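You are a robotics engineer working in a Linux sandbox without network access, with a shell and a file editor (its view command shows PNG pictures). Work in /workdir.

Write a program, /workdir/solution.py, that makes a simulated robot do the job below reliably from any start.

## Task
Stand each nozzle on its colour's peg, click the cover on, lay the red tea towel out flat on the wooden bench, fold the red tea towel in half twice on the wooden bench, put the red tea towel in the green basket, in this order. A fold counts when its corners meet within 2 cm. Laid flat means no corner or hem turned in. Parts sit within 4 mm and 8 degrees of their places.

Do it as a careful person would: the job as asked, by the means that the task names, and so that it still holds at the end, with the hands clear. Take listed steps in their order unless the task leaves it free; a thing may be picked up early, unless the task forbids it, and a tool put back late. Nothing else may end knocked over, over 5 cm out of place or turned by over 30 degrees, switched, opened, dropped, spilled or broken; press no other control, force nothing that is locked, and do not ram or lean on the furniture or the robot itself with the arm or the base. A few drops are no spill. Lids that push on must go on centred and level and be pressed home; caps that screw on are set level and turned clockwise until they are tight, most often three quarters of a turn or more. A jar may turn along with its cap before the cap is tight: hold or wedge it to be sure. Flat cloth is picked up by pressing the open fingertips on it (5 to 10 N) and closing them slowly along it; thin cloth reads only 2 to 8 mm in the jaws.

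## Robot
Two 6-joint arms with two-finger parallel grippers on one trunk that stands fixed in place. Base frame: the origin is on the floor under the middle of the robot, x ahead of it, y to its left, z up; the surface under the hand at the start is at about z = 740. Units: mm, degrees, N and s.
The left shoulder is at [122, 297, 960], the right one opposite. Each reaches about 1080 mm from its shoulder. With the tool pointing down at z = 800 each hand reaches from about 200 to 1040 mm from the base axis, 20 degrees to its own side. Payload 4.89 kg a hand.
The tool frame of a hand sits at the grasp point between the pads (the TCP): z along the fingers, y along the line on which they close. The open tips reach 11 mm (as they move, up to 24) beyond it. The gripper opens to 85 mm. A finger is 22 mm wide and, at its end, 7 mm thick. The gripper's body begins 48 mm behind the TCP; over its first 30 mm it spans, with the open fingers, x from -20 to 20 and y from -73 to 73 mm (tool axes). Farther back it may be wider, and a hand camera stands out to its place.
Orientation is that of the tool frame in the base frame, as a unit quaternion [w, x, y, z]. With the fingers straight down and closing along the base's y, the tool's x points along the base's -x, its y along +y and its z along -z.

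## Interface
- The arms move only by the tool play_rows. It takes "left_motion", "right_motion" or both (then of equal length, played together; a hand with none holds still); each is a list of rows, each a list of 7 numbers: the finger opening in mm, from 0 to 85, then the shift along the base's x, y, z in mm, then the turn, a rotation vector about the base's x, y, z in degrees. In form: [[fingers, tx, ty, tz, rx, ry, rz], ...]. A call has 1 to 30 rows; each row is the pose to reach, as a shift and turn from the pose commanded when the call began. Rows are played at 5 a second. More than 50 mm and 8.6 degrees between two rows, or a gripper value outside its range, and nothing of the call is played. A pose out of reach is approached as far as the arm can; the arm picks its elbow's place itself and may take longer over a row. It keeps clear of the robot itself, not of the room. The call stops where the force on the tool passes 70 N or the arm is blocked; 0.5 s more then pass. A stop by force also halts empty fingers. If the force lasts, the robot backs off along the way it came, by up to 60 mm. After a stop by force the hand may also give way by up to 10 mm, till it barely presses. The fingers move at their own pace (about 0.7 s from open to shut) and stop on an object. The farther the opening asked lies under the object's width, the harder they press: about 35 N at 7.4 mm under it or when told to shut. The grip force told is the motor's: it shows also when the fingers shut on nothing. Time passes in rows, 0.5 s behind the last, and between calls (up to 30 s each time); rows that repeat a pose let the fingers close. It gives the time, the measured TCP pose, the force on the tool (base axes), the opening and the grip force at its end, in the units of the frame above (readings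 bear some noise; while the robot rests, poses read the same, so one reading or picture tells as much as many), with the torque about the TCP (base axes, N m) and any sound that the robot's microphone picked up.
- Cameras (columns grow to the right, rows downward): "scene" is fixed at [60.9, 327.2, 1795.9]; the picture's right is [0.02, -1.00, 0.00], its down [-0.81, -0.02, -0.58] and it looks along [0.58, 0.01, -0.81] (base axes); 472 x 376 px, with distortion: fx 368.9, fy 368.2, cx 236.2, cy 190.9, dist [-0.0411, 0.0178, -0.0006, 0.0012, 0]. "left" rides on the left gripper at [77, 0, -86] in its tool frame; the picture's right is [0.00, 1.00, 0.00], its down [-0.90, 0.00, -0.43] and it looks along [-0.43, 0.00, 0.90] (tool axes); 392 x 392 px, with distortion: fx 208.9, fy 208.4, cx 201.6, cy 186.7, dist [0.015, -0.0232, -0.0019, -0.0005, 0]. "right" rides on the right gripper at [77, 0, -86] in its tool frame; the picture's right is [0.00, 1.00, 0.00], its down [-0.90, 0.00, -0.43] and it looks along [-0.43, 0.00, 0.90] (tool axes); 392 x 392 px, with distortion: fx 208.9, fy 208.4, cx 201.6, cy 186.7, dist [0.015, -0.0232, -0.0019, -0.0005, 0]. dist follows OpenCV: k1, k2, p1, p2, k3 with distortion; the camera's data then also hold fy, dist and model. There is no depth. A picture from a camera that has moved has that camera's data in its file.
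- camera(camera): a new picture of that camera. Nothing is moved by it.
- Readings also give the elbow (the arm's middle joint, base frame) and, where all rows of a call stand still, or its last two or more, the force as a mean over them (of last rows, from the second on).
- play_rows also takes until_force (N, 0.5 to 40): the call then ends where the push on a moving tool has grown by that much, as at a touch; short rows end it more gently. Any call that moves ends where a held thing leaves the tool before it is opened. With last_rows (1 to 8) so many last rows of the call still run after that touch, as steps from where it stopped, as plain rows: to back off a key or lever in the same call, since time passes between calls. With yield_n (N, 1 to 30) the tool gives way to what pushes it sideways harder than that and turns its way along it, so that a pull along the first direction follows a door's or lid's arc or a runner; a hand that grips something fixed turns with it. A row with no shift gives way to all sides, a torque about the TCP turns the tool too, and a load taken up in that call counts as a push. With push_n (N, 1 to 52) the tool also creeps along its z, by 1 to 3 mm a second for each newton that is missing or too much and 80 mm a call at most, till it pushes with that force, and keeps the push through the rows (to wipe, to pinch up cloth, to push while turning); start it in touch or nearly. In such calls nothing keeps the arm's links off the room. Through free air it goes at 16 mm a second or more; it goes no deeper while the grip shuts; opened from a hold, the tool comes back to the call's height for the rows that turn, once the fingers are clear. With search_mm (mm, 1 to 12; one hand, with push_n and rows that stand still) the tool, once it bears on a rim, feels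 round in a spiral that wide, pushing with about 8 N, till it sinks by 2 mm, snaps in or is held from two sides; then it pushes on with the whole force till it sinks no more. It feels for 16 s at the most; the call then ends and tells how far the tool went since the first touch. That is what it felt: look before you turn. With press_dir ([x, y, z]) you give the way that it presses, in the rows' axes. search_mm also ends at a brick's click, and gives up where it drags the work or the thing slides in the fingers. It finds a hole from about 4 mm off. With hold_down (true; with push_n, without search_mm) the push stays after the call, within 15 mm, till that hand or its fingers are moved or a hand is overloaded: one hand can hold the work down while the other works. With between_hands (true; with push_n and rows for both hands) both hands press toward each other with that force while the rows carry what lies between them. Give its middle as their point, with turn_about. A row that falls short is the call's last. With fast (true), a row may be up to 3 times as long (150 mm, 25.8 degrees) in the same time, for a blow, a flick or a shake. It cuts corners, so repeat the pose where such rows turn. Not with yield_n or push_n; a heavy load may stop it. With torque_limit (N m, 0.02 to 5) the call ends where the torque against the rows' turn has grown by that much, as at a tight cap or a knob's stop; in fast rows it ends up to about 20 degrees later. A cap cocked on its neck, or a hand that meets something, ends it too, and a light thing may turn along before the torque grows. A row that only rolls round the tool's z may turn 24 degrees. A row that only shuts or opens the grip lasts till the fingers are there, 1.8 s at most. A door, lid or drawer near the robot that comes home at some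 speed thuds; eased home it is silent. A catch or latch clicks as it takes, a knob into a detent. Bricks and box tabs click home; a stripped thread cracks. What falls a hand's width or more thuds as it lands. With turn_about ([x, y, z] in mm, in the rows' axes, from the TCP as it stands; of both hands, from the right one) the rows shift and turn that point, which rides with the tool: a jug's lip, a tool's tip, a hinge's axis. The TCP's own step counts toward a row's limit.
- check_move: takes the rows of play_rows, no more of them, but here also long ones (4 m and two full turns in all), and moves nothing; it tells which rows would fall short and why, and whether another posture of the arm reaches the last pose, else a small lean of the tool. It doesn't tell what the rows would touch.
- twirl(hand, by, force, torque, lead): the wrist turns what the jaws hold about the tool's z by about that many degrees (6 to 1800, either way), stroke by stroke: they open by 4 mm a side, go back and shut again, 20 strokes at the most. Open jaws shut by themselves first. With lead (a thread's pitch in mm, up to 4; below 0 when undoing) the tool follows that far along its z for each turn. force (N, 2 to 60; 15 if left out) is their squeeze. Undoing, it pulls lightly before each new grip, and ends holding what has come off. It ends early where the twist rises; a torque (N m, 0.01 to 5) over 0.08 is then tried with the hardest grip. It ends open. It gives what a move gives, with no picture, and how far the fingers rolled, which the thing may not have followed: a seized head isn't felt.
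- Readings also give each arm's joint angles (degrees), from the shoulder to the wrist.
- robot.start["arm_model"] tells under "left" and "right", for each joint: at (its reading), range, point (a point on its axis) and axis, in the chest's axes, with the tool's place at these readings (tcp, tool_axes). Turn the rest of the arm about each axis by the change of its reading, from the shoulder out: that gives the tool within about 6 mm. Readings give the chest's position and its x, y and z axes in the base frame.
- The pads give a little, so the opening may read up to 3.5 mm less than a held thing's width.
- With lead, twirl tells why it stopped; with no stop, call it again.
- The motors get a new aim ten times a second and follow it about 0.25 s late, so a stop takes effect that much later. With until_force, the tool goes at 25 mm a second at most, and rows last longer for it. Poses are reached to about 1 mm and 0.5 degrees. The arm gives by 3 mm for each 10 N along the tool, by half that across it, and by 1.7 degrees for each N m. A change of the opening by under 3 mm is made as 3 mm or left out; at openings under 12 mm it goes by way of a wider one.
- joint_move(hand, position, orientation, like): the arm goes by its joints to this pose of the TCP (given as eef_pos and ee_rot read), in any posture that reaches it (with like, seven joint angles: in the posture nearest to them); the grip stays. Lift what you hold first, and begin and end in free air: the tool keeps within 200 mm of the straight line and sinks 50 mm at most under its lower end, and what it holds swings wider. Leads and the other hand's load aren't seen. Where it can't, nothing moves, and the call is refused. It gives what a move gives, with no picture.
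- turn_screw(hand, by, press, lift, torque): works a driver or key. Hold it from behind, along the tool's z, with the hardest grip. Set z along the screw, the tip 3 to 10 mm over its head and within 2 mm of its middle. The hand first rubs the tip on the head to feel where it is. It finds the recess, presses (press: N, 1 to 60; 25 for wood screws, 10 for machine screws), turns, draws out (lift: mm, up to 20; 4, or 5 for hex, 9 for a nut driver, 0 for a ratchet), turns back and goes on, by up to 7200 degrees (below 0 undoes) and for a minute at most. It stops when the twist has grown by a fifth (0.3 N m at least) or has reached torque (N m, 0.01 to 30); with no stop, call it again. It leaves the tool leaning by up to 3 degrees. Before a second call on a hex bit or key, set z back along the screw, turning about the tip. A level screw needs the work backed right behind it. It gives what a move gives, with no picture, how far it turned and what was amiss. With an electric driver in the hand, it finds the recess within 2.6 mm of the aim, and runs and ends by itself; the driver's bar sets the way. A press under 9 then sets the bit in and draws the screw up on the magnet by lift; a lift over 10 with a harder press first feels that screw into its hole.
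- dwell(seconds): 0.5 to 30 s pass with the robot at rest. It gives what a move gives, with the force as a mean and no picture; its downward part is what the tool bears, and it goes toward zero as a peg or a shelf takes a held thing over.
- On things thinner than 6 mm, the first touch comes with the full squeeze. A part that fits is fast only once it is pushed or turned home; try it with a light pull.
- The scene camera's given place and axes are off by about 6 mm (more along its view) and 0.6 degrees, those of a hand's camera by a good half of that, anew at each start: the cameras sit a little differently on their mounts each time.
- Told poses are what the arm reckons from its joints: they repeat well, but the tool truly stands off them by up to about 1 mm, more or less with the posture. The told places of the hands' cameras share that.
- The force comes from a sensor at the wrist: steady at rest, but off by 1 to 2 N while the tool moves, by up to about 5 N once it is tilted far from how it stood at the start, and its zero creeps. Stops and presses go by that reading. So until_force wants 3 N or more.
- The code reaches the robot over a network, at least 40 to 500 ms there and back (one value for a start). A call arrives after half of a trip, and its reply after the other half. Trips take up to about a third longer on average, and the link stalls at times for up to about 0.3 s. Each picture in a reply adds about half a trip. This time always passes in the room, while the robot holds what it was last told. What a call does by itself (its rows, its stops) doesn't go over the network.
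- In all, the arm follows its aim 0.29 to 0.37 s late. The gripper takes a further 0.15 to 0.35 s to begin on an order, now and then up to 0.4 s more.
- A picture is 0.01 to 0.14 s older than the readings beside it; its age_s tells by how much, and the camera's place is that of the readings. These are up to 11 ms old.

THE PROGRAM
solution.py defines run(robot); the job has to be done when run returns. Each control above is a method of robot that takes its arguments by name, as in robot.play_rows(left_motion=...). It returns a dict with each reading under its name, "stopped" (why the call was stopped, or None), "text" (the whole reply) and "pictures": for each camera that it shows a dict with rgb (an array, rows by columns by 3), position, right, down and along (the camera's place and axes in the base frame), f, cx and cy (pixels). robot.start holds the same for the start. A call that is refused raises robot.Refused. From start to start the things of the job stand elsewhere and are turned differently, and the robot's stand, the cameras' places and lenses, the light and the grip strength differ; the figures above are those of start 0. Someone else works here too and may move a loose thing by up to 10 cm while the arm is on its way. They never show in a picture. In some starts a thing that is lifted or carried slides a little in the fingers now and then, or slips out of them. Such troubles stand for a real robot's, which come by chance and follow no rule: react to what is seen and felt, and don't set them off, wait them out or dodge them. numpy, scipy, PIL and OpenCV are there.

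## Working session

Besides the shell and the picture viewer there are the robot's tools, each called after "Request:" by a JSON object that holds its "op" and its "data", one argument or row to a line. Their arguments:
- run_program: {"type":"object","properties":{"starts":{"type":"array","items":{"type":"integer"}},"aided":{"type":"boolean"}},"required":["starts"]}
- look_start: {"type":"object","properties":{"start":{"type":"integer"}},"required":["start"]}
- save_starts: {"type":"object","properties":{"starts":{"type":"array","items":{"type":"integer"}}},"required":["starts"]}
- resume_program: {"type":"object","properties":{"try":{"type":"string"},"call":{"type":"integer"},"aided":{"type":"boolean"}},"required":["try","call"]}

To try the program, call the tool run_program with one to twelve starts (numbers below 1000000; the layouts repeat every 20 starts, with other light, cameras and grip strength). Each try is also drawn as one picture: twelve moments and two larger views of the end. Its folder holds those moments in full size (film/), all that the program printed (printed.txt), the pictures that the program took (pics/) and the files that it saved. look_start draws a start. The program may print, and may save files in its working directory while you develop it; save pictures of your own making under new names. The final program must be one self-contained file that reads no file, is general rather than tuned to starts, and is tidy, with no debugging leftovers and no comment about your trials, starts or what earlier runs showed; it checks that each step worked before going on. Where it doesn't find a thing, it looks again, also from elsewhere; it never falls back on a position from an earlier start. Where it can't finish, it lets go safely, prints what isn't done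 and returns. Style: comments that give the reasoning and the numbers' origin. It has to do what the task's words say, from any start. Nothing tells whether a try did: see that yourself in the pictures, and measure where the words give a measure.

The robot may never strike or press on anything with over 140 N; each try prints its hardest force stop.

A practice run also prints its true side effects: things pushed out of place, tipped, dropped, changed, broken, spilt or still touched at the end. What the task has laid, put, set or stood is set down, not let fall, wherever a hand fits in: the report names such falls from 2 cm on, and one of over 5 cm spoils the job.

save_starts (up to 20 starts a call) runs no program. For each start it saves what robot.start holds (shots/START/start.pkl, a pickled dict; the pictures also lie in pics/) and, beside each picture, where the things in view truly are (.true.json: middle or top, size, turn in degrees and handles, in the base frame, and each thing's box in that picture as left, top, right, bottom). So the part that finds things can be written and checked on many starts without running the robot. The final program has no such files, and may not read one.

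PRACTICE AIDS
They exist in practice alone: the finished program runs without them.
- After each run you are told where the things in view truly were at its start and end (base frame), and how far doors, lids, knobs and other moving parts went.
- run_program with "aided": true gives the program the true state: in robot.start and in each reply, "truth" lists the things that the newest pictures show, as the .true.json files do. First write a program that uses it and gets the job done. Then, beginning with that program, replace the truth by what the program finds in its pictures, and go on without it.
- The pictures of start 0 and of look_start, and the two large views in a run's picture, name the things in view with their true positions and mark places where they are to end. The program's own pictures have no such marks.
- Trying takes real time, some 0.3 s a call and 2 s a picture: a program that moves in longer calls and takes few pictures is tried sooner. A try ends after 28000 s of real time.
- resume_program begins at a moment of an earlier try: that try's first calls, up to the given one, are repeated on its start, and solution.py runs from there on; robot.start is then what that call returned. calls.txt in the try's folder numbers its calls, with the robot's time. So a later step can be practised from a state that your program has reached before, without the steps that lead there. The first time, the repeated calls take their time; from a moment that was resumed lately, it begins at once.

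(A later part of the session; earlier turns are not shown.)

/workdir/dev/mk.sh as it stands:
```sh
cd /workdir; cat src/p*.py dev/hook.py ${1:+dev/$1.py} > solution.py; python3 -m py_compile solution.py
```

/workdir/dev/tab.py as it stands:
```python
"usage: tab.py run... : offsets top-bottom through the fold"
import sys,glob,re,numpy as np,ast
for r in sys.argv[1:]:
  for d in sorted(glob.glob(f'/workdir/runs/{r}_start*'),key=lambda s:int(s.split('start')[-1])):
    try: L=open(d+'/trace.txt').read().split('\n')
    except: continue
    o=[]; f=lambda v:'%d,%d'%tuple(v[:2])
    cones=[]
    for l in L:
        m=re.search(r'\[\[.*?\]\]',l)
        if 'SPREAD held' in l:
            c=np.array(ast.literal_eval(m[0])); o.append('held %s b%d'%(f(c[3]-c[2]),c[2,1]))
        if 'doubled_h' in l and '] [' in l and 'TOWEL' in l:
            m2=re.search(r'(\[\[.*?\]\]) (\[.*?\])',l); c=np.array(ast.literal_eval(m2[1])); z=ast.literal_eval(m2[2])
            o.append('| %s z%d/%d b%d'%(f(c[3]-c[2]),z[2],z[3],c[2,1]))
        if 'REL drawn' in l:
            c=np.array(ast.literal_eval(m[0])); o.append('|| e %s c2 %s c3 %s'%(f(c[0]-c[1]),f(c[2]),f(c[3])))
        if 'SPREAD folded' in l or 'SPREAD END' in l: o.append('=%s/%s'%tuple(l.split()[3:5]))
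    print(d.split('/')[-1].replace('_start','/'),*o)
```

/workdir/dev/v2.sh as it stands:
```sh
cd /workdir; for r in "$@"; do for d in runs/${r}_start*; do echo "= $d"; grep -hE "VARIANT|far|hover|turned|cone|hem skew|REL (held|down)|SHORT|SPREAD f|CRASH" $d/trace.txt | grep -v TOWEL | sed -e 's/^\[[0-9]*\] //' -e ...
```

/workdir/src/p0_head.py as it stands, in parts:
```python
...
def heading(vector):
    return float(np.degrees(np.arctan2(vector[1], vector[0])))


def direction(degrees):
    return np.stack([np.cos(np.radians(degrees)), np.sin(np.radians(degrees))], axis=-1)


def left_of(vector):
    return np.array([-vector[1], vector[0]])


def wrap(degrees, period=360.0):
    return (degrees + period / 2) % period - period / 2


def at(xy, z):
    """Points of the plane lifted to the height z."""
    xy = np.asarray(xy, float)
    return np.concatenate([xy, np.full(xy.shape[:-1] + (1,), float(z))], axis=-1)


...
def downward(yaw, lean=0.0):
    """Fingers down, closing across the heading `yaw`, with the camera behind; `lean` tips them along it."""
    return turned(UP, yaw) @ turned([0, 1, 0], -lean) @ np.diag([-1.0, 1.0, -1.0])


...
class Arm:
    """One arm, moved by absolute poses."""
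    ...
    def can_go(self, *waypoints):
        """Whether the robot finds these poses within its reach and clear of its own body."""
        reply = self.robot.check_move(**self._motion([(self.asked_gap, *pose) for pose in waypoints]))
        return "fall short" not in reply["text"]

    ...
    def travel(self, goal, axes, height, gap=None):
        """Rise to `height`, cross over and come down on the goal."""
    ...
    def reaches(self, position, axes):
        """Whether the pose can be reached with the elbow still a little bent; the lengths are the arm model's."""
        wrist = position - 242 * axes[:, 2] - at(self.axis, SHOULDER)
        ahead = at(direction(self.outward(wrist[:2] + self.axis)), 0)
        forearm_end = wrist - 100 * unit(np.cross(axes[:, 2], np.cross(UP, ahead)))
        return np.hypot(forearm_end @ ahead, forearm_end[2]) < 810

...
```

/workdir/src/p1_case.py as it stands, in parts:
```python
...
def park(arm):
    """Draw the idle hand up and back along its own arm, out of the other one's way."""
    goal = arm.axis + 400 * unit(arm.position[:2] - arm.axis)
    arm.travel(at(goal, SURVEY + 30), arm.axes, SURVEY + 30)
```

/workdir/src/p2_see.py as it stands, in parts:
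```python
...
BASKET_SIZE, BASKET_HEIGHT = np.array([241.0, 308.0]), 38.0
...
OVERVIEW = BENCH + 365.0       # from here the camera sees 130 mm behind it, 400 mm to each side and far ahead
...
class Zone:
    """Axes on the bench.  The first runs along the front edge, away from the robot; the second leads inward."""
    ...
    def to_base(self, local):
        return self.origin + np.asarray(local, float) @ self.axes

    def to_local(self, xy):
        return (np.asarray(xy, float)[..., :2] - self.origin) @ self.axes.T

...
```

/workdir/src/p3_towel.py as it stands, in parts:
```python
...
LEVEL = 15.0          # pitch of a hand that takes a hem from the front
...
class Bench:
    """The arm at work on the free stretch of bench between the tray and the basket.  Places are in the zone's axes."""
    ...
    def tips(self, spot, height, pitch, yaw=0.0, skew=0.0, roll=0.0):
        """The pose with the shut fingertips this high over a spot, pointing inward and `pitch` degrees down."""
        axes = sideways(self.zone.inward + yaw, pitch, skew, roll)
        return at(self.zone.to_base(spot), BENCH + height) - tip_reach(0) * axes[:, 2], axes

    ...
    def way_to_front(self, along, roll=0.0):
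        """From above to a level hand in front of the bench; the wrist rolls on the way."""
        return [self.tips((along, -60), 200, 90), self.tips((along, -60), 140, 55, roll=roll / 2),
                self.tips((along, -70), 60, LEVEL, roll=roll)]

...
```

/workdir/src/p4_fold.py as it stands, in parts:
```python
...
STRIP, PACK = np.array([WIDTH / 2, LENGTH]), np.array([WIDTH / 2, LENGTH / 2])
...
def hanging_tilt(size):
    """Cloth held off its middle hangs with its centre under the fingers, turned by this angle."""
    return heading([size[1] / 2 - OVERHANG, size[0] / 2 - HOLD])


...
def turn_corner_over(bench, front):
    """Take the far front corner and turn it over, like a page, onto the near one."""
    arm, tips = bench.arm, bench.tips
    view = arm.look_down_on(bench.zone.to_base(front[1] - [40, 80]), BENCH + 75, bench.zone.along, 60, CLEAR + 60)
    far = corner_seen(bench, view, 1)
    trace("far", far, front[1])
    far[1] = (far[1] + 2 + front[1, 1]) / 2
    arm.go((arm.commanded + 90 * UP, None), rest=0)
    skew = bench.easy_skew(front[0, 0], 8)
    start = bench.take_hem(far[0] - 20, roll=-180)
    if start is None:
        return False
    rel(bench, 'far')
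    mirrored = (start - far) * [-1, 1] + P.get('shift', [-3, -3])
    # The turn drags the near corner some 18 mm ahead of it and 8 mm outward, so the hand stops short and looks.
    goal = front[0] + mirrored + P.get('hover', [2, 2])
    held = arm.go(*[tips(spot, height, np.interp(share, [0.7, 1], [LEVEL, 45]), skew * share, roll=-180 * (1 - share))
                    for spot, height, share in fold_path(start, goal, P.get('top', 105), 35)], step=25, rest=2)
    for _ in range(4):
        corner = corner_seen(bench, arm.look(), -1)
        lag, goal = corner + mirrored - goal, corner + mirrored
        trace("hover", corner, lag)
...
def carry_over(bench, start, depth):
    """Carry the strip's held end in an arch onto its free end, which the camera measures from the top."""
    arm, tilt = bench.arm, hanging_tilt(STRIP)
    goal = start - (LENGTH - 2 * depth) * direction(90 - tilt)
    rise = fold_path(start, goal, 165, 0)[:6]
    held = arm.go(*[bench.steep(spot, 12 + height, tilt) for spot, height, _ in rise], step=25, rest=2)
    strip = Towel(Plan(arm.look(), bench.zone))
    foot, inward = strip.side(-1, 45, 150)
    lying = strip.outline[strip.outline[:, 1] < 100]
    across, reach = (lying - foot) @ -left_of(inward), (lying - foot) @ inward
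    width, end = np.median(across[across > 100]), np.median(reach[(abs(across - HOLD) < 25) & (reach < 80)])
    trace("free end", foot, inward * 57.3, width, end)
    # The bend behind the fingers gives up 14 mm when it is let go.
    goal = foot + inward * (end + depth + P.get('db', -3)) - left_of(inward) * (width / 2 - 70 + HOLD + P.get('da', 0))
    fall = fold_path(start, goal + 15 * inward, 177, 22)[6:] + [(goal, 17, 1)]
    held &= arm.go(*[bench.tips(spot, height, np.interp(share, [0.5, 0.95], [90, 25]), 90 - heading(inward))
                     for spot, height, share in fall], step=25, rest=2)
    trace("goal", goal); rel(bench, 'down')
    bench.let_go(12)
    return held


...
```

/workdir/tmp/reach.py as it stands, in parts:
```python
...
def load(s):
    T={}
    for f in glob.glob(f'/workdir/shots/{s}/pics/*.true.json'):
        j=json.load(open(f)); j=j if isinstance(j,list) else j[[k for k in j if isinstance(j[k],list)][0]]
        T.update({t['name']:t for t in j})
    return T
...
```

Request:
{"op": "run_program", "data": {
  "starts": [0,1,3,5,9,13,16,19],
  "aided": true
}}

```text
start 0: the program ran to its end; ended at 319 s after 137 calls; force stops 0; side effects: none; picture: runs/076_start0/film.png
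truly, at the start (base frame, mm): red piping nozzle middle [477.0, 197.0, 766.0], turned -135.0 degrees; orange piping nozzle middle [368.0, 222.0, 766.0], turned -135.0 degrees; yellow piping nozzle middle [544.0, 130.0, 766.0], turned -135.0 degrees; green piping nozzle middle [410.0, 264.0, 766.0], turned -135.0 degrees; blue piping nozzle middle [502.0, 88.0, 766.0], turned -135.0 degrees; purple piping nozzle middle [435.0, 155.0, 766.0], turned -135.0 degrees; case cover middle [504.0, 334.0, 784.0], turned -135.0 degrees; red tea towel middle [741.0, 460.0, 759.0], its own corners [[838.0, 461.0, 741.0], [822.0, 387.0, 741.0], [622.0, 502.0, 741.0], [749.0, 606.0, 741.0]], 26% lying open; wooden bench top [890.0, 327.0, 740.0], turned -135.0 degrees; towel basket top [979.0, 673.0, 744.0], turned -162.0 degrees; nozzle leaflet middle [830.0, -63.0, 873.0], turned -139.0 degrees; nozzle tray middle [511.0, 231.0, 746.0], turned -135.0 degrees; nozzle case middle [614.0, 224.0, 765.0], turned -135.0 degrees
truly, at the end (base frame, mm): red piping nozzle middle [477.0, 197.0, 766.0], turned -135.0 degrees; orange piping nozzle middle [368.0, 222.0, 766.0], turned -135.0 degrees; yellow piping nozzle middle [544.0, 130.0, 766.0], turned -135.0 degrees; green piping nozzle middle [410.0, 264.0, 766.0], turned -135.0 degrees; blue piping nozzle middle [502.0, 88.0, 766.0], turned -135.0 degrees; purple piping nozzle middle [435.0, 155.0, 766.0], turned -135.0 degrees; case cover middle [504.0, 334.0, 784.0], turned -135.0 degrees; red tea towel middle [637.0, 481.0, 745.0], its own corners [[511.0, 498.0, 741.0], [517.0, 500.0, 743.0], [516.0, 495.0, 745.0], [515.0, 493.0, 754.0]], 26% lying open; wooden bench top [890.0, 327.0, 740.0], turned -135.0 degrees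; towel basket top [986.0, 677.0, 744.0], turned -162.0 degrees; nozzle case middle [614.0, 224.0, 765.0], turned -135.0 degrees

start 1: the program ran to its end; ended at 274 s after 130 calls; force stops 0; side effects: none; picture: runs/076_start1/film.png
truly, at the start (base frame, mm): red piping nozzle middle [548.0, 127.0, 766.0], turned -135.0 degrees; orange piping nozzle middle [438.0, 151.0, 766.0], turned -135.0 degrees; yellow piping nozzle middle [615.0, 59.0, 766.0], turned -135.0 degrees; green piping nozzle middle [481.0, 194.0, 766.0], turned -135.0 degrees; blue piping nozzle middle [573.0, 17.0, 766.0], turned -135.0 degrees; purple piping nozzle middle [506.0, 84.0, 766.0], turned -135.0 degrees; case cover middle [575.0, 264.0, 784.0], turned -135.0 degrees; red tea towel middle [812.0, 389.0, 759.0], its own corners [[909.0, 390.0, 741.0], [893.0, 317.0, 741.0], [693.0, 431.0, 741.0], [820.0, 535.0, 741.0]], 26% lying open; wooden bench top [960.0, 256.0, 740.0], turned -135.0 degrees; towel basket top [1059.0, 611.0, 744.0], turned -147.0 degrees; nozzle case middle [685.0, 153.0, 765.0], turned -135.0 degrees; nozzle tray middle [582.0, 161.0, 746.0], turned -135.0 degrees
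truly, at the end (base frame, mm): red piping nozzle middle [548.0, 127.0, 766.0], turned -135.0 degrees; orange piping nozzle middle [438.0, 151.0, 766.0], turned -135.0 degrees; yellow piping nozzle middle [615.0, 59.0, 766.0], turned -135.0 degrees; green piping nozzle middle [481.0, 194.0, 766.0], turned -135.0 degrees; blue piping nozzle middle [573.0, 17.0, 766.0], turned -135.0 degrees; purple piping nozzle middle [506.0, 84.0, 766.0], turned -135.0 degrees; case cover middle [575.0, 264.0, 784.0], turned -135.0 degrees; red tea towel middle [715.0, 416.0, 745.0], its own corners [[588.0, 431.0, 741.0], [592.0, 436.0, 743.0], [593.0, 431.0, 744.0], [593.0, 427.0, 755.0]], 26% lying open; wooden bench top [960.0, 256.0, 740.0], turned -135.0 degrees; towel basket top [1059.0, 611.0, 744.0], turned -147.0 degrees; nozzle case middle [685.0, 153.0, 765.0], turned -135.0 degrees

start 3: the program ran to its end; ended at 287 s after 118 calls; force stops 0; side effects: none; picture: runs/076_start3/film.png
truly, at the start (base frame, mm): red piping nozzle middle [477.0, 197.0, 766.0], turned -135.0 degrees; orange piping nozzle middle [368.0, 222.0, 766.0], turned -135.0 degrees; yellow piping nozzle middle [544.0, 130.0, 766.0], turned -135.0 degrees; green piping nozzle middle [410.0, 264.0, 766.0], turned -135.0 degrees; blue piping nozzle middle [502.0, 88.0, 766.0], turned -135.0 degrees; purple piping nozzle middle [435.0, 155.0, 766.0], turned -135.0 degrees; case cover middle [504.0, 334.0, 784.0], turned -135.0 degrees; red tea towel middle [741.0, 460.0, 759.0], its own corners [[838.0, 461.0, 741.0], [822.0, 387.0, 741.0], [622.0, 502.0, 741.0], [749.0, 606.0, 741.0]], 26% lying open; wooden bench top [890.0, 327.0, 740.0], turned -135.0 degrees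; towel basket top [1032.0, 706.0, 744.0], turned -139.0 degrees; nozzle leaflet middle [855.0, -64.0, 873.0], turned -138.0 degrees; nozzle case middle [614.0, 224.0, 765.0], turned -135.0 degrees; nozzle tray middle [511.0, 231.0, 746.0], turned -135.0 degrees
truly, at the end (base frame, mm): red piping nozzle middle [477.0, 197.0, 766.0], turned -135.0 degrees; orange piping nozzle middle [368.0, 222.0, 766.0], turned -135.0 degrees; yellow piping nozzle middle [544.0, 130.0, 766.0], turned -135.0 degrees; green piping nozzle middle [410.0, 264.0, 766.0], turned -135.0 degrees; blue piping nozzle middle [502.0, 88.0, 766.0], turned -135.0 degrees; purple piping nozzle middle [435.0, 155.0, 766.0], turned -135.0 degrees; case cover middle [504.0, 334.0, 784.0], turned -135.0 degrees; red tea towel middle [643.0, 487.0, 745.0], its own corners [[519.0, 502.0, 741.0], [524.0, 504.0, 743.0], [520.0, 506.0, 745.0], [521.0, 502.0, 753.0]], 26% lying open; wooden bench top [890.0, 327.0, 740.0], turned -135.0 degrees; towel basket top [1032.0, 706.0, 744.0], turned -139.0 degrees; nozzle case middle [614.0, 224.0, 765.0], turned -135.0 degrees

start 5: the program ran to its end; ended at 262 s after 122 calls; force stops 0; side effects: none; picture: runs/076_start5/film.png
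truly, at the start (base frame, mm): red piping nozzle middle [513.0, 91.0, 766.0], turned -135.0 degrees; orange piping nozzle middle [403.0, 116.0, 766.0], turned -135.0 degrees; yellow piping nozzle middle [580.0, 24.0, 766.0], turned -135.0 degrees; green piping nozzle middle [445.0, 158.0, 766.0], turned -135.0 degrees; blue piping nozzle middle [537.0, -18.0, 766.0], turned -135.0 degrees; purple piping nozzle middle [470.0, 49.0, 766.0], turned -135.0 degrees; case cover middle [540.0, 228.0, 784.0], turned -135.0 degrees; red tea towel middle [777.0, 354.0, 759.0], its own corners [[874.0, 355.0, 741.0], [857.0, 281.0, 741.0], [657.0, 396.0, 741.0], [785.0, 500.0, 741.0]], 26% lying open; wooden bench top [925.0, 221.0, 740.0], turned -135.0 degrees; towel basket top [989.0, 544.0, 744.0], turned -133.0 degrees; nozzle case middle [650.0, 118.0, 765.0], turned -135.0 degrees; nozzle tray middle [547.0, 125.0, 746.0], turned -135.0 degrees; nozzle leaflet middle [896.0, -212.0, 873.0], turned -135.0 degrees
truly, at the end (base frame, mm): red piping nozzle middle [513.0, 91.0, 766.0], turned -135.0 degrees; orange piping nozzle middle [403.0, 116.0, 766.0], turned -135.0 degrees; yellow piping nozzle middle [580.0, 24.0, 766.0], turned -135.0 degrees; green piping nozzle middle [445.0, 158.0, 766.0], turned -135.0 degrees; blue piping nozzle middle [537.0, -18.0, 766.0], turned -135.0 degrees; purple piping nozzle middle [470.0, 49.0, 766.0], turned -135.0 degrees; case cover middle [540.0, 228.0, 784.0], turned -135.0 degrees; red tea towel middle [679.0, 371.0, 746.0], its own corners [[555.0, 383.0, 741.0], [561.0, 395.0, 742.0], [559.0, 387.0, 744.0], [554.0, 385.0, 752.0]], 25% lying open; wooden bench top [925.0, 221.0, 740.0], turned -135.0 degrees; towel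 basket top [989.0, 544.0, 744.0], turned -133.0 degrees; nozzle case middle [650.0, 118.0, 765.0], turned -135.0 degrees

start 9: the program ran to its end; ended at 233 s after 112 calls; force stops 0; side effects: none; picture: runs/076_start9/film.png
truly, at the start (base frame, mm): red piping nozzle middle [477.0, 197.0, 766.0], turned -135.0 degrees; orange piping nozzle middle [368.0, 222.0, 766.0], turned -135.0 degrees; yellow piping nozzle middle [544.0, 130.0, 766.0], turned -135.0 degrees; green piping nozzle middle [410.0, 264.0, 766.0], turned -135.0 degrees; blue piping nozzle middle [502.0, 88.0, 766.0], turned -135.0 degrees; purple piping nozzle middle [435.0, 155.0, 766.0], turned -135.0 degrees; case cover middle [504.0, 334.0, 784.0], turned -135.0 degrees; red tea towel middle [741.0, 460.0, 759.0], its own corners [[838.0, 461.0, 741.0], [822.0, 387.0, 741.0], [622.0, 502.0, 741.0], [749.0, 606.0, 741.0]], 26% lying open; wooden bench top [890.0, 327.0, 740.0], turned -135.0 degrees; towel basket top [987.0, 697.0, 744.0], turned -111.0 degrees; nozzle leaflet middle [840.0, -81.0, 873.0], turned -138.0 degrees; nozzle case middle [614.0, 224.0, 765.0], turned -135.0 degrees; nozzle tray middle [511.0, 231.0, 746.0], turned -135.0 degrees
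truly, at the end (base frame, mm): red piping nozzle middle [477.0, 197.0, 766.0], turned -135.0 degrees; orange piping nozzle middle [368.0, 222.0, 766.0], turned -135.0 degrees; yellow piping nozzle middle [544.0, 130.0, 766.0], turned -135.0 degrees; green piping nozzle middle [410.0, 264.0, 766.0], turned -135.0 degrees; blue piping nozzle middle [502.0, 88.0, 766.0], turned -135.0 degrees; purple piping nozzle middle [435.0, 155.0, 766.0], turned -135.0 degrees; case cover middle [504.0, 334.0, 784.0], turned -135.0 degrees; red tea towel middle [643.0, 486.0, 746.0], its own corners [[521.0, 490.0, 742.0], [526.0, 516.0, 741.0], [522.0, 500.0, 745.0], [516.0, 506.0, 753.0]], 26% lying open; wooden bench top [890.0, 327.0, 740.0], turned -135.0 degrees; towel basket top [987.0, 697.0, 744.0], turned -111.0 degrees; nozzle case middle [614.0, 224.0, 765.0], turned -135.0 degrees

start 13: the program ran to its end; ended at 291 s after 127 calls; force stops 0; side effects: none; picture: runs/076_start13/film.png
truly, at the start (base frame, mm): red piping nozzle middle [513.0, 303.0, 766.0], turned -135.0 degrees; orange piping nozzle middle [403.0, 328.0, 766.0], turned -135.0 degrees; yellow piping nozzle middle [580.0, 236.0, 766.0], turned -135.0 degrees; green piping nozzle middle [445.0, 371.0, 766.0], turned -135.0 degrees; blue piping nozzle middle [537.0, 194.0, 766.0], turned -135.0 degrees; purple piping nozzle middle [470.0, 261.0, 766.0], turned -135.0 degrees; case cover middle [540.0, 441.0, 784.0], turned -135.0 degrees; red tea towel middle [777.0, 566.0, 759.0], its own corners [[874.0, 567.0, 741.0], [857.0, 493.0, 741.0], [657.0, 608.0, 741.0], [785.0, 712.0, 741.0]], 26% lying open; wooden bench top [925.0, 433.0, 740.0], turned -135.0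 degrees; towel basket top [1006.0, 792.0, 744.0], turned -139.0 degrees; nozzle leaflet middle [853.0, 34.0, 873.0], turned -138.0 degrees; nozzle tray middle [547.0, 337.0, 746.0], turned -135.0 degrees; nozzle case middle [650.0, 330.0, 765.0], turned -135.0 degrees
truly, at the end (base frame, mm): red piping nozzle middle [513.0, 303.0, 766.0], turned -135.0 degrees; orange piping nozzle middle [403.0, 328.0, 766.0], turned -135.0 degrees; yellow piping nozzle middle [580.0, 236.0, 766.0], turned -135.0 degrees; green piping nozzle middle [445.0, 371.0, 766.0], turned -135.0 degrees; blue piping nozzle middle [537.0, 194.0, 766.0], turned -135.0 degrees; purple piping nozzle middle [470.0, 261.0, 766.0], turned -135.0 degrees; case cover middle [540.0, 441.0, 784.0], turned -135.0 degrees; red tea towel middle [675.0, 592.0, 745.0], its own corners [[550.0, 605.0, 741.0], [556.0, 609.0, 743.0], [553.0, 608.0, 746.0], [552.0, 608.0, 753.0]], 26% lying open; wooden bench top [925.0, 433.0, 740.0], turned -135.0 degrees; towel basket top [1006.0, 792.0, 744.0], turned -139.0 degrees; nozzle case middle [650.0, 330.0, 765.0], turned -135.0 degrees

start 16: the program ran to its end; ended at 290 s after 134 calls; force stops 0; side effects: none; picture: runs/076_start16/film.png
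truly, at the start (base frame, mm): red piping nozzle middle [548.0, 268.0, 766.0], turned -135.0 degrees; orange piping nozzle middle [438.0, 293.0, 766.0], turned -135.0 degrees; yellow piping nozzle middle [615.0, 201.0, 766.0], turned -135.0 degrees; green piping nozzle middle [481.0, 335.0, 766.0], turned -135.0 degrees; blue piping nozzle middle [573.0, 158.0, 766.0], turned -135.0 degrees; purple piping nozzle middle [506.0, 226.0, 766.0], turned -135.0 degrees; case cover middle [575.0, 405.0, 784.0], turned -135.0 degrees; red tea towel middle [812.0, 530.0, 759.0], its own corners [[909.0, 532.0, 741.0], [893.0, 458.0, 741.0], [693.0, 573.0, 741.0], [820.0, 677.0, 741.0]], 26% lying open; wooden bench top [960.0, 397.0, 740.0], turned -135.0 degrees; towel basket top [1008.0, 721.0, 744.0], turned -119.0 degrees; nozzle leaflet middle [919.0, 23.0, 873.0], turned -136.0 degrees; nozzle tray middle [582.0, 302.0, 746.0], turned -135.0 degrees
truly, at the end (base frame, mm): red piping nozzle middle [548.0, 268.0, 766.0], turned -135.0 degrees; orange piping nozzle middle [438.0, 293.0, 766.0], turned -135.0 degrees; yellow piping nozzle middle [615.0, 201.0, 766.0], turned -135.0 degrees; green piping nozzle middle [481.0, 335.0, 766.0], turned -135.0 degrees; blue piping nozzle middle [573.0, 158.0, 766.0], turned -135.0 degrees; purple piping nozzle middle [506.0, 226.0, 766.0], turned -135.0 degrees; case cover middle [575.0, 405.0, 784.0], turned -135.0 degrees; red tea towel middle [707.0, 560.0, 744.0], its own corners [[584.0, 576.0, 741.0], [587.0, 578.0, 743.0], [583.0, 577.0, 745.0], [584.0, 574.0, 753.0]], 26% lying open; wooden bench top [960.0, 397.0, 740.0], turned -135.0 degrees; towel basket top [1038.0, 750.0, 744.0], turned -119.0 degrees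; nozzle case middle [685.0, 295.0, 765.0], turned -135.0 degrees

start 19: the program ran to its end; ended at 279 s after 130 calls; force stops 0; side effects: towel basket was pushed out of place; picture: runs/076_start19/film.png
truly, at the start (base frame, mm): red piping nozzle middle [548.0, 127.0, 766.0], turned -135.0 degrees; orange piping nozzle middle [438.0, 151.0, 766.0], turned -135.0 degrees; yellow piping nozzle middle [615.0, 59.0, 766.0], turned -135.0 degrees; green piping nozzle middle [481.0, 194.0, 766.0], turned -135.0 degrees; blue piping nozzle middle [573.0, 17.0, 766.0], turned -135.0 degrees; purple piping nozzle middle [506.0, 84.0, 766.0], turned -135.0 degrees; case cover middle [575.0, 264.0, 784.0], turned -135.0 degrees; red tea towel middle [812.0, 389.0, 759.0], its own corners [[909.0, 390.0, 741.0], [893.0, 317.0, 741.0], [693.0, 431.0, 741.0], [820.0, 535.0, 741.0]], 26% lying open; wooden bench top [960.0, 256.0, 740.0], turned -135.0 degrees; towel basket top [970.0, 573.0, 744.0], turned -129.0 degrees; nozzle leaflet middle [905.0, -156.0, 873.0], turned -140.0 degrees; nozzle tray middle [582.0, 161.0, 746.0], turned -135.0 degrees; nozzle case middle [685.0, 153.0, 765.0], turned -135.0 degrees
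truly, at the end (base frame, mm): red piping nozzle middle [548.0, 127.0, 766.0], turned -135.0 degrees; orange piping nozzle middle [438.0, 151.0, 766.0], turned -135.0 degrees; yellow piping nozzle middle [615.0, 59.0, 766.0], turned -135.0 degrees; green piping nozzle middle [481.0, 194.0, 766.0], turned -135.0 degrees; blue piping nozzle middle [573.0, 17.0, 766.0], turned -135.0 degrees; purple piping nozzle middle [506.0, 84.0, 766.0], turned -135.0 degrees; case cover middle [575.0, 264.0, 784.0], turned -135.0 degrees; red tea towel middle [716.0, 413.0, 745.0], its own corners [[593.0, 424.0, 743.0], [596.0, 438.0, 742.0], [594.0, 431.0, 744.0], [592.0, 429.0, 753.0]], 26% lying open; wooden bench top [960.0, 256.0, 740.0], turned -135.0 degrees; towel basket top [1011.0, 612.0, 744.0], turned -130.0 degrees; nozzle case middle [685.0, 153.0, 765.0], turned -135.0 degrees
```

```bash
cd /workdir; sh dev/v2.sh 076
```

```text
= runs/076_start0
far [130. -16.] [136.3 -15.8];far [-273,4,3],[23,-12,3]];hover [-170. -2.] [-13.9 0.1];hover [-170. -2.] [0. 0.];turned 8 [17. 9.9] [-170. -2.] True 1.80;cone [-104.8 419.6] [ 9.7 56.5] [-124.5 -14.3] 3.88;held [-53,2,-3],[-55,4,8]];hem skew 6.72 6.72 11.00;down [-52,3,-3],[-55,8,6]];SPREAD folded 7 14 [[-141,11,1],[-136,14,3],[-140,17,5],[-142,17,14]] 0.26 25;
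= runs/076_start1
far [138. -19.] [138.7 -15.8];far [-269,-3,0],[24,-15,3]];hover [-164. -7.] [-14.7 -4.7];hover [-165. -7.] [-1. 0.];turned 0 [17. 11.4] [-165. -7.] True 1.60;cone [-115.1 416.3] [ 8.1 56.7] [-122.5 -18. ] 4.27;held [-49,-5,-6],[-49,-2,12]];hem skew 5.15 5.15 15.05;down [-47,-5,-5],[-52,0,4]];SPREAD folded 9 15 [[-137,10,1],[-131,10,3],[-133,14,4],[-136,17,15]] 0.26 25;
= runs/076_start13
far [156. -16.] [161.9 -14. ];far [-265,4,8],[24,-11,3]];hover [-142. -5.] [-14.4 -3.2];hover [-142. -4.5] [0. 0.5];turned 8 [17. 9.] [-142. -4.5] True 1.60;cone [-78.6 420.1] [ 9.9 56.4] [-102.5 -13.3] 1.34;cone [-78.6 417.9] [ 9.9 56.4] [-102.8 -15.5] 1.28;held [-50,1,-1],[-46,-2,13]];hem skew 6.98 6.98 12.12;down [-49,-1,-2],[-50,-1,4]];SPREAD folded 7 13 [[-138,13,1],[-131,14,3],[-134,13,6],[-134,12,13]] 0.26 25;
= runs/076_start16
far [140. -18.] [144.2 -14.6];far [-271,0,1],[23,-13,4]];hover [-163. -8.] [-15.8 -7.2];hover [-169.5 -11. ] [-6.5 -3. ];hover [-176. -13.] [-6.5 -2. ];hover [-181. -15.] [-5. -2.];turned 8 [17. 10.3] [-181. -15.] True 1.60;cone [-103.4 410.2] [11.8 56.1] [-139.8 -22.5] 3.25;cone [-101.8 413.2] [11.8 56.1] [-139.5 -19.3] 1.91;held [-51,-4,-7],[-49,1,15]];hem skew 8.86 8.86 15.60;down [-50,-6,0],[-53,-1,4]];SPREAD folded 5 12 [[-136,7,1],[-132,7,3],[-136,5,5],[-137,8,13]] 0.26 25;
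= runs/076_start19
far [141. -12.] [141.6 -13.8];far [-271,-2,0],[23,-12,3]];hover [-166.5 -9. ] [-19.6 -6.6];hover [-169. -9.] [-2.5 0. ];turned 0 [17. 6.9] [-169. -9.] True 1.60;cone [-114.9 417. ] [ 8. 56.7] [-124.4 -16.9] 1.09;held [-50,-6,-6],[-51,-6,14]];hem skew 5.01 5.01 13.98;down [-49,-6,-6],[-53,-4,1]];SPREAD folded 14 15 [[-138,19,3],[-126,12,2],[-132,15,4],[-135,15,13]] 0.26 27;
= runs/076_start3
far [137.5 -16. ] [140.5 -15.6];far [-271,-4,2],[23,-13,4]];hover [-162.5 -7. ] [-12. -4.];hover [-163.5 -7. ] [-1. 0.];turned 8 [17. 9.8] [-163.5 -7. ] True 1.50;cone [-104.8 418. ] [ 8.9 56.6] [-119.3 -16. ] 3.24;held [-49,-7,-4],[-52,-2,8]];hem skew 5.96 5.96 12.85;down [-49,-6,-2],[-52,-1,3]];SPREAD folded 5 12 [[-135,11,1],[-130,13,3],[-131,9,5],[-133,12,13]] 0.26 26;
= runs/076_start5
far [137. -17.] [141.8 -14.8];far [-269,-1,7],[24,-14,3]];hover [-160. -7.] [-10.3 -4.7];hover [-159. -8.] [ 1. -1.];turned -4 [17. 9.9] [-159. -8.] True 1.60;cone [-106.3 418.3] [ 8.2 56.7] [-116.8 -15.7] 1.62;held [-49,1,-1],[-53,-4,11]];hem skew 1.22 5.22 13.42;down [-48,0,-9],[-54,-2,-3]];SPREAD folded 13 16 [[-142,24,1],[-130,19,2],[-137,24,4],[-142,21,12]] 0.25 28;
= runs/076_start9
far [139. -7.] [140.6 -13.8];far [-267,0,6],[24,-11,3]];hover [-165. -7.] [-20.3 -6.6];hover [-169. -8.] [-4. -1.];turned 8 [17. 4.4] [-169. -8.] True 1.50;cone [-113.3 418.8] [ 8.4 56.7] [-126.4 -14.9] 0.79;held [-49,2,-4],[-46,-6,12]];hem skew 5.44 5.44 11.90;down [-48,2,-6],[-50,-4,5]];SPREAD folded 26 26 [[-143,23,2],[-121,8,1],[-135,17,5],[-135,8,13]] 0.26 27;
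076/0 held -3,1 b-1 | 1,0 z2/16 b-4 || e -7,-3 c2 -51,12 c3 -53,16 =7/14
076/1 held -5,2 b-8 | 5,-3 z-1/22 b-11 || e -6,0 c2 -46,9 c3 -49,16 =9/15
076/3 held -6,3 b-8 | 1,2 z0/19 b-11 || e -7,-2 c2 -48,9 c3 -51,15 =5/12
076/5 held -1,-7 b-5 | 2,-8 z2/20 b-4 || e -13,3 c2 -48,10 c3 -51,20 =13/16
076/9 held -3,-5 b-4 | 7,-15 z3/20 b-3 || e -22,13 c2 -48,10 c3 -42,23 =26/26
076/13 held -2,-1 b-1 | 5,-7 z3/20 b-1 | 12,-7 z0/26 b-7 || e -8,-2 c2 -48,7 c3 -48,14 =7/13
076/16 held -2,-2 b-9 | 15,-9 z-3/25 b-9 | 14,-7 z0/26 b-6 || e -4,0 c2 -51,7 c3 -50,15 =5/12
076/19 held -2,-4 b-8 | 6,-9 z0/21 b-8 || e -14,8 c2 -47,14 c3 -49,24 =14/15
```

```bash
cd /workdir && python3 - <<'EOF'
s=open('src/p4_fold.py').read()
s=s.replace("far[1] = (far[1] + 2 + front[1, 1]) / 2","far[1] = (far[1] + 2 * front[1, 1]) / 3").replace("P.get('shift', [-3, -3])","P.get('shift', [-3, 0.5])").replace("P.get('db', -3)","P.get('db', -4)")
open('src/p4_fold.py','w').write(s)
EOF
cat > tmp/t.py <<'EOF'
import sys,pickle,glob,json,types,os
for f in sorted(glob.glob('/workdir/src/p*.py')): exec(open(f).read())
trace=lambda *a:None; np.set_printoptions(precision=0,suppress=True)
for s in range(20):
    st=pickle.load(open(f'shots/{s}/start.pkl','rb')); T={}
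    for f in glob.glob(f'shots/{s}/**/*.true.json',recursive=True):
        j=json.load(open(f)); j=j if isinstance(j,list) else j.get('things',j)
        T.update({t['name']:t for t in j})
    arm=Arm(types.SimpleNamespace(start=st),'left'); o=np.array(T['nozzle tray']['middle'][:2])-[511,231]+[606,604]
    z=Zone(o,-45.); b=Bench.__new__(Bench); b.zone=z; b.arm=arm
    if 'towel basket' not in T: print(s,'nobasket',o); continue
    c=z.to_local(T['towel basket']['top']); h=wrap(T['towel basket']['yaw']+90+45,180)
    lw=direction(90-h); cw=-left_of(lw); near=c[0]-25-(BASKET_SIZE/2-25)@np.abs([cw[0],lw[0]])
    tilt=hanging_tilt(PACK); out=[]
    for pull in (0,30):
        l2=direction(heading(lw)-4); centre=c-8*cw-[pull,0]; yaw=90-heading(l2)+tilt
        route=lambda skew:[b.tips(centre+a*direction(90-yaw),hh,p,yaw,skew-tilt) for a,hh,p in [(90,290,30),(105,245,30),(90,205,30),(50,165,30),(-65,60,50),(-88,30,55)]]
        out.append(next((k for k in range(-10,60,2) if all(arm.reaches(*p) for p in route(k))),99))
    print(s,'origin',o,'basket',c,'turn %d near %d'%(h,near),'skew',out)
EOF
python3 tmp/t.py
cat > dev/t4.py <<'EOF'
@guarded
def run(robot):
    arm = Arm(robot, "left"); park(Arm(robot, "right"))
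    b = Bench.__new__(Bench); b.arm = arm
    for o in [(606,604),(676,533),(641,498),(712,639),(641,710),(606,745),(676,674)]:
        b.zone = Zone(o, -45.)
        arm.travel(at(b.zone.to_base([-13, 215]), OVERVIEW), downward(45), OVERVIEW)
        row = []
        for a in range(-150, 101, 25):
            row.append(next((k for k in range(48, -12, -4) if arm.can_go(*b.way_to_front(a), *[b.tips((a - 15, bb), 0, LEVEL, 0, k) for bb in (-60, 10)])), -99))
        trace(o, row)
EOF
sh dev/mk.sh t4
```

```text
Traceback (most recent call last):
  File "/workdir/tmp/t.py", line 9, in <module>
    arm=Arm(types.SimpleNamespace(start=st),'left'); o=np.array(T['nozzle tray']['middle'][:2])-[511,231]+[606,604]
                                                                ~~~~~~~~~~~~~~~~^^^^^^^^^^
KeyError: 'middle'
```

Request:
{"op": "run_program", "data": {
  "starts": [0],
  "aided": true
}}

```text
start 0: the program ran to its end; ended at 104 s after 288 calls; force stops 0; side effects: none; picture: runs/077_start0/film.png
truly, at the start (base frame, mm): red piping nozzle middle [477.0, 197.0, 766.0], turned -135.0 degrees; orange piping nozzle middle [368.0, 222.0, 766.0], turned -135.0 degrees; yellow piping nozzle middle [544.0, 130.0, 766.0], turned -135.0 degrees; green piping nozzle middle [410.0, 264.0, 766.0], turned -135.0 degrees; blue piping nozzle middle [502.0, 88.0, 766.0], turned -135.0 degrees; purple piping nozzle middle [435.0, 155.0, 766.0], turned -135.0 degrees; case cover middle [504.0, 334.0, 784.0], turned -135.0 degrees; red tea towel middle [741.0, 460.0, 759.0], its own corners [[838.0, 461.0, 741.0], [822.0, 387.0, 741.0], [622.0, 502.0, 741.0], [749.0, 606.0, 741.0]], 26% lying open; wooden bench top [890.0, 327.0, 740.0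], turned -135.0 degrees; towel basket top [979.0, 673.0, 744.0], turned -162.0 degrees; nozzle leaflet middle [830.0, -63.0, 873.0], turned -139.0 degrees; nozzle tray middle [511.0, 231.0, 746.0], turned -135.0 degrees; nozzle case middle [614.0, 224.0, 765.0], turned -135.0 degrees
truly, at the end (base frame, mm): red piping nozzle middle [477.0, 197.0, 766.0], turned -135.0 degrees; orange piping nozzle middle [368.0, 222.0, 766.0], turned -135.0 degrees; yellow piping nozzle middle [544.0, 130.0, 766.0], turned -135.0 degrees; green piping nozzle middle [410.0, 264.0, 766.0], turned -135.0 degrees; blue piping nozzle middle [502.0, 88.0, 766.0], turned -135.0 degrees; purple piping nozzle middle [435.0, 155.0, 766.0], turned -135.0 degrees; case cover middle [504.0, 334.0, 784.0], turned -135.0 degrees; red tea towel middle [741.0, 460.0, 759.0], its own corners [[838.0, 461.0, 741.0], [822.0, 387.0, 741.0], [622.0, 502.0, 741.0], [749.0, 606.0, 741.0]], 26% lying open; wooden bench top [890.0, 327.0, 740.0], turned -135.0 degrees; towel basket top [979.0, 673.0, 744.0], turned -162.0 degrees; green basket middle [979.0, 673.0, 760.0], turned -162.0 degrees
```

```bash
cd /workdir && cat runs/077_start0/trace.txt
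```

```text
[5] (606, 604) [12, 12, 12, 16, 20, 40, 44, 48, 48, 48, 48]
[25] (676, 533) [0, 4, 8, 16, 36, 40, 44, 48, 48, 48, 48]
[45] (641, 498) [-4, 0, 0, 4, 8, 16, 36, 40, 44, 48, 48]
[73] (712, 639) [24, 40, 44, 48, 48, 48, 48, 48, 48, 48, 48]
[81] (641, 710) [24, 32, 44, 48, 48, 48, 48, 48, 48, 48, 48]
[89] (606, 745) [28, 32, 48, 48, 48, 48, 48, 48, 48, 48, 48]
[98] (676, 674) [20, 40, 44, 48, 48, 48, 48, 48, 48, 48, 48]
```

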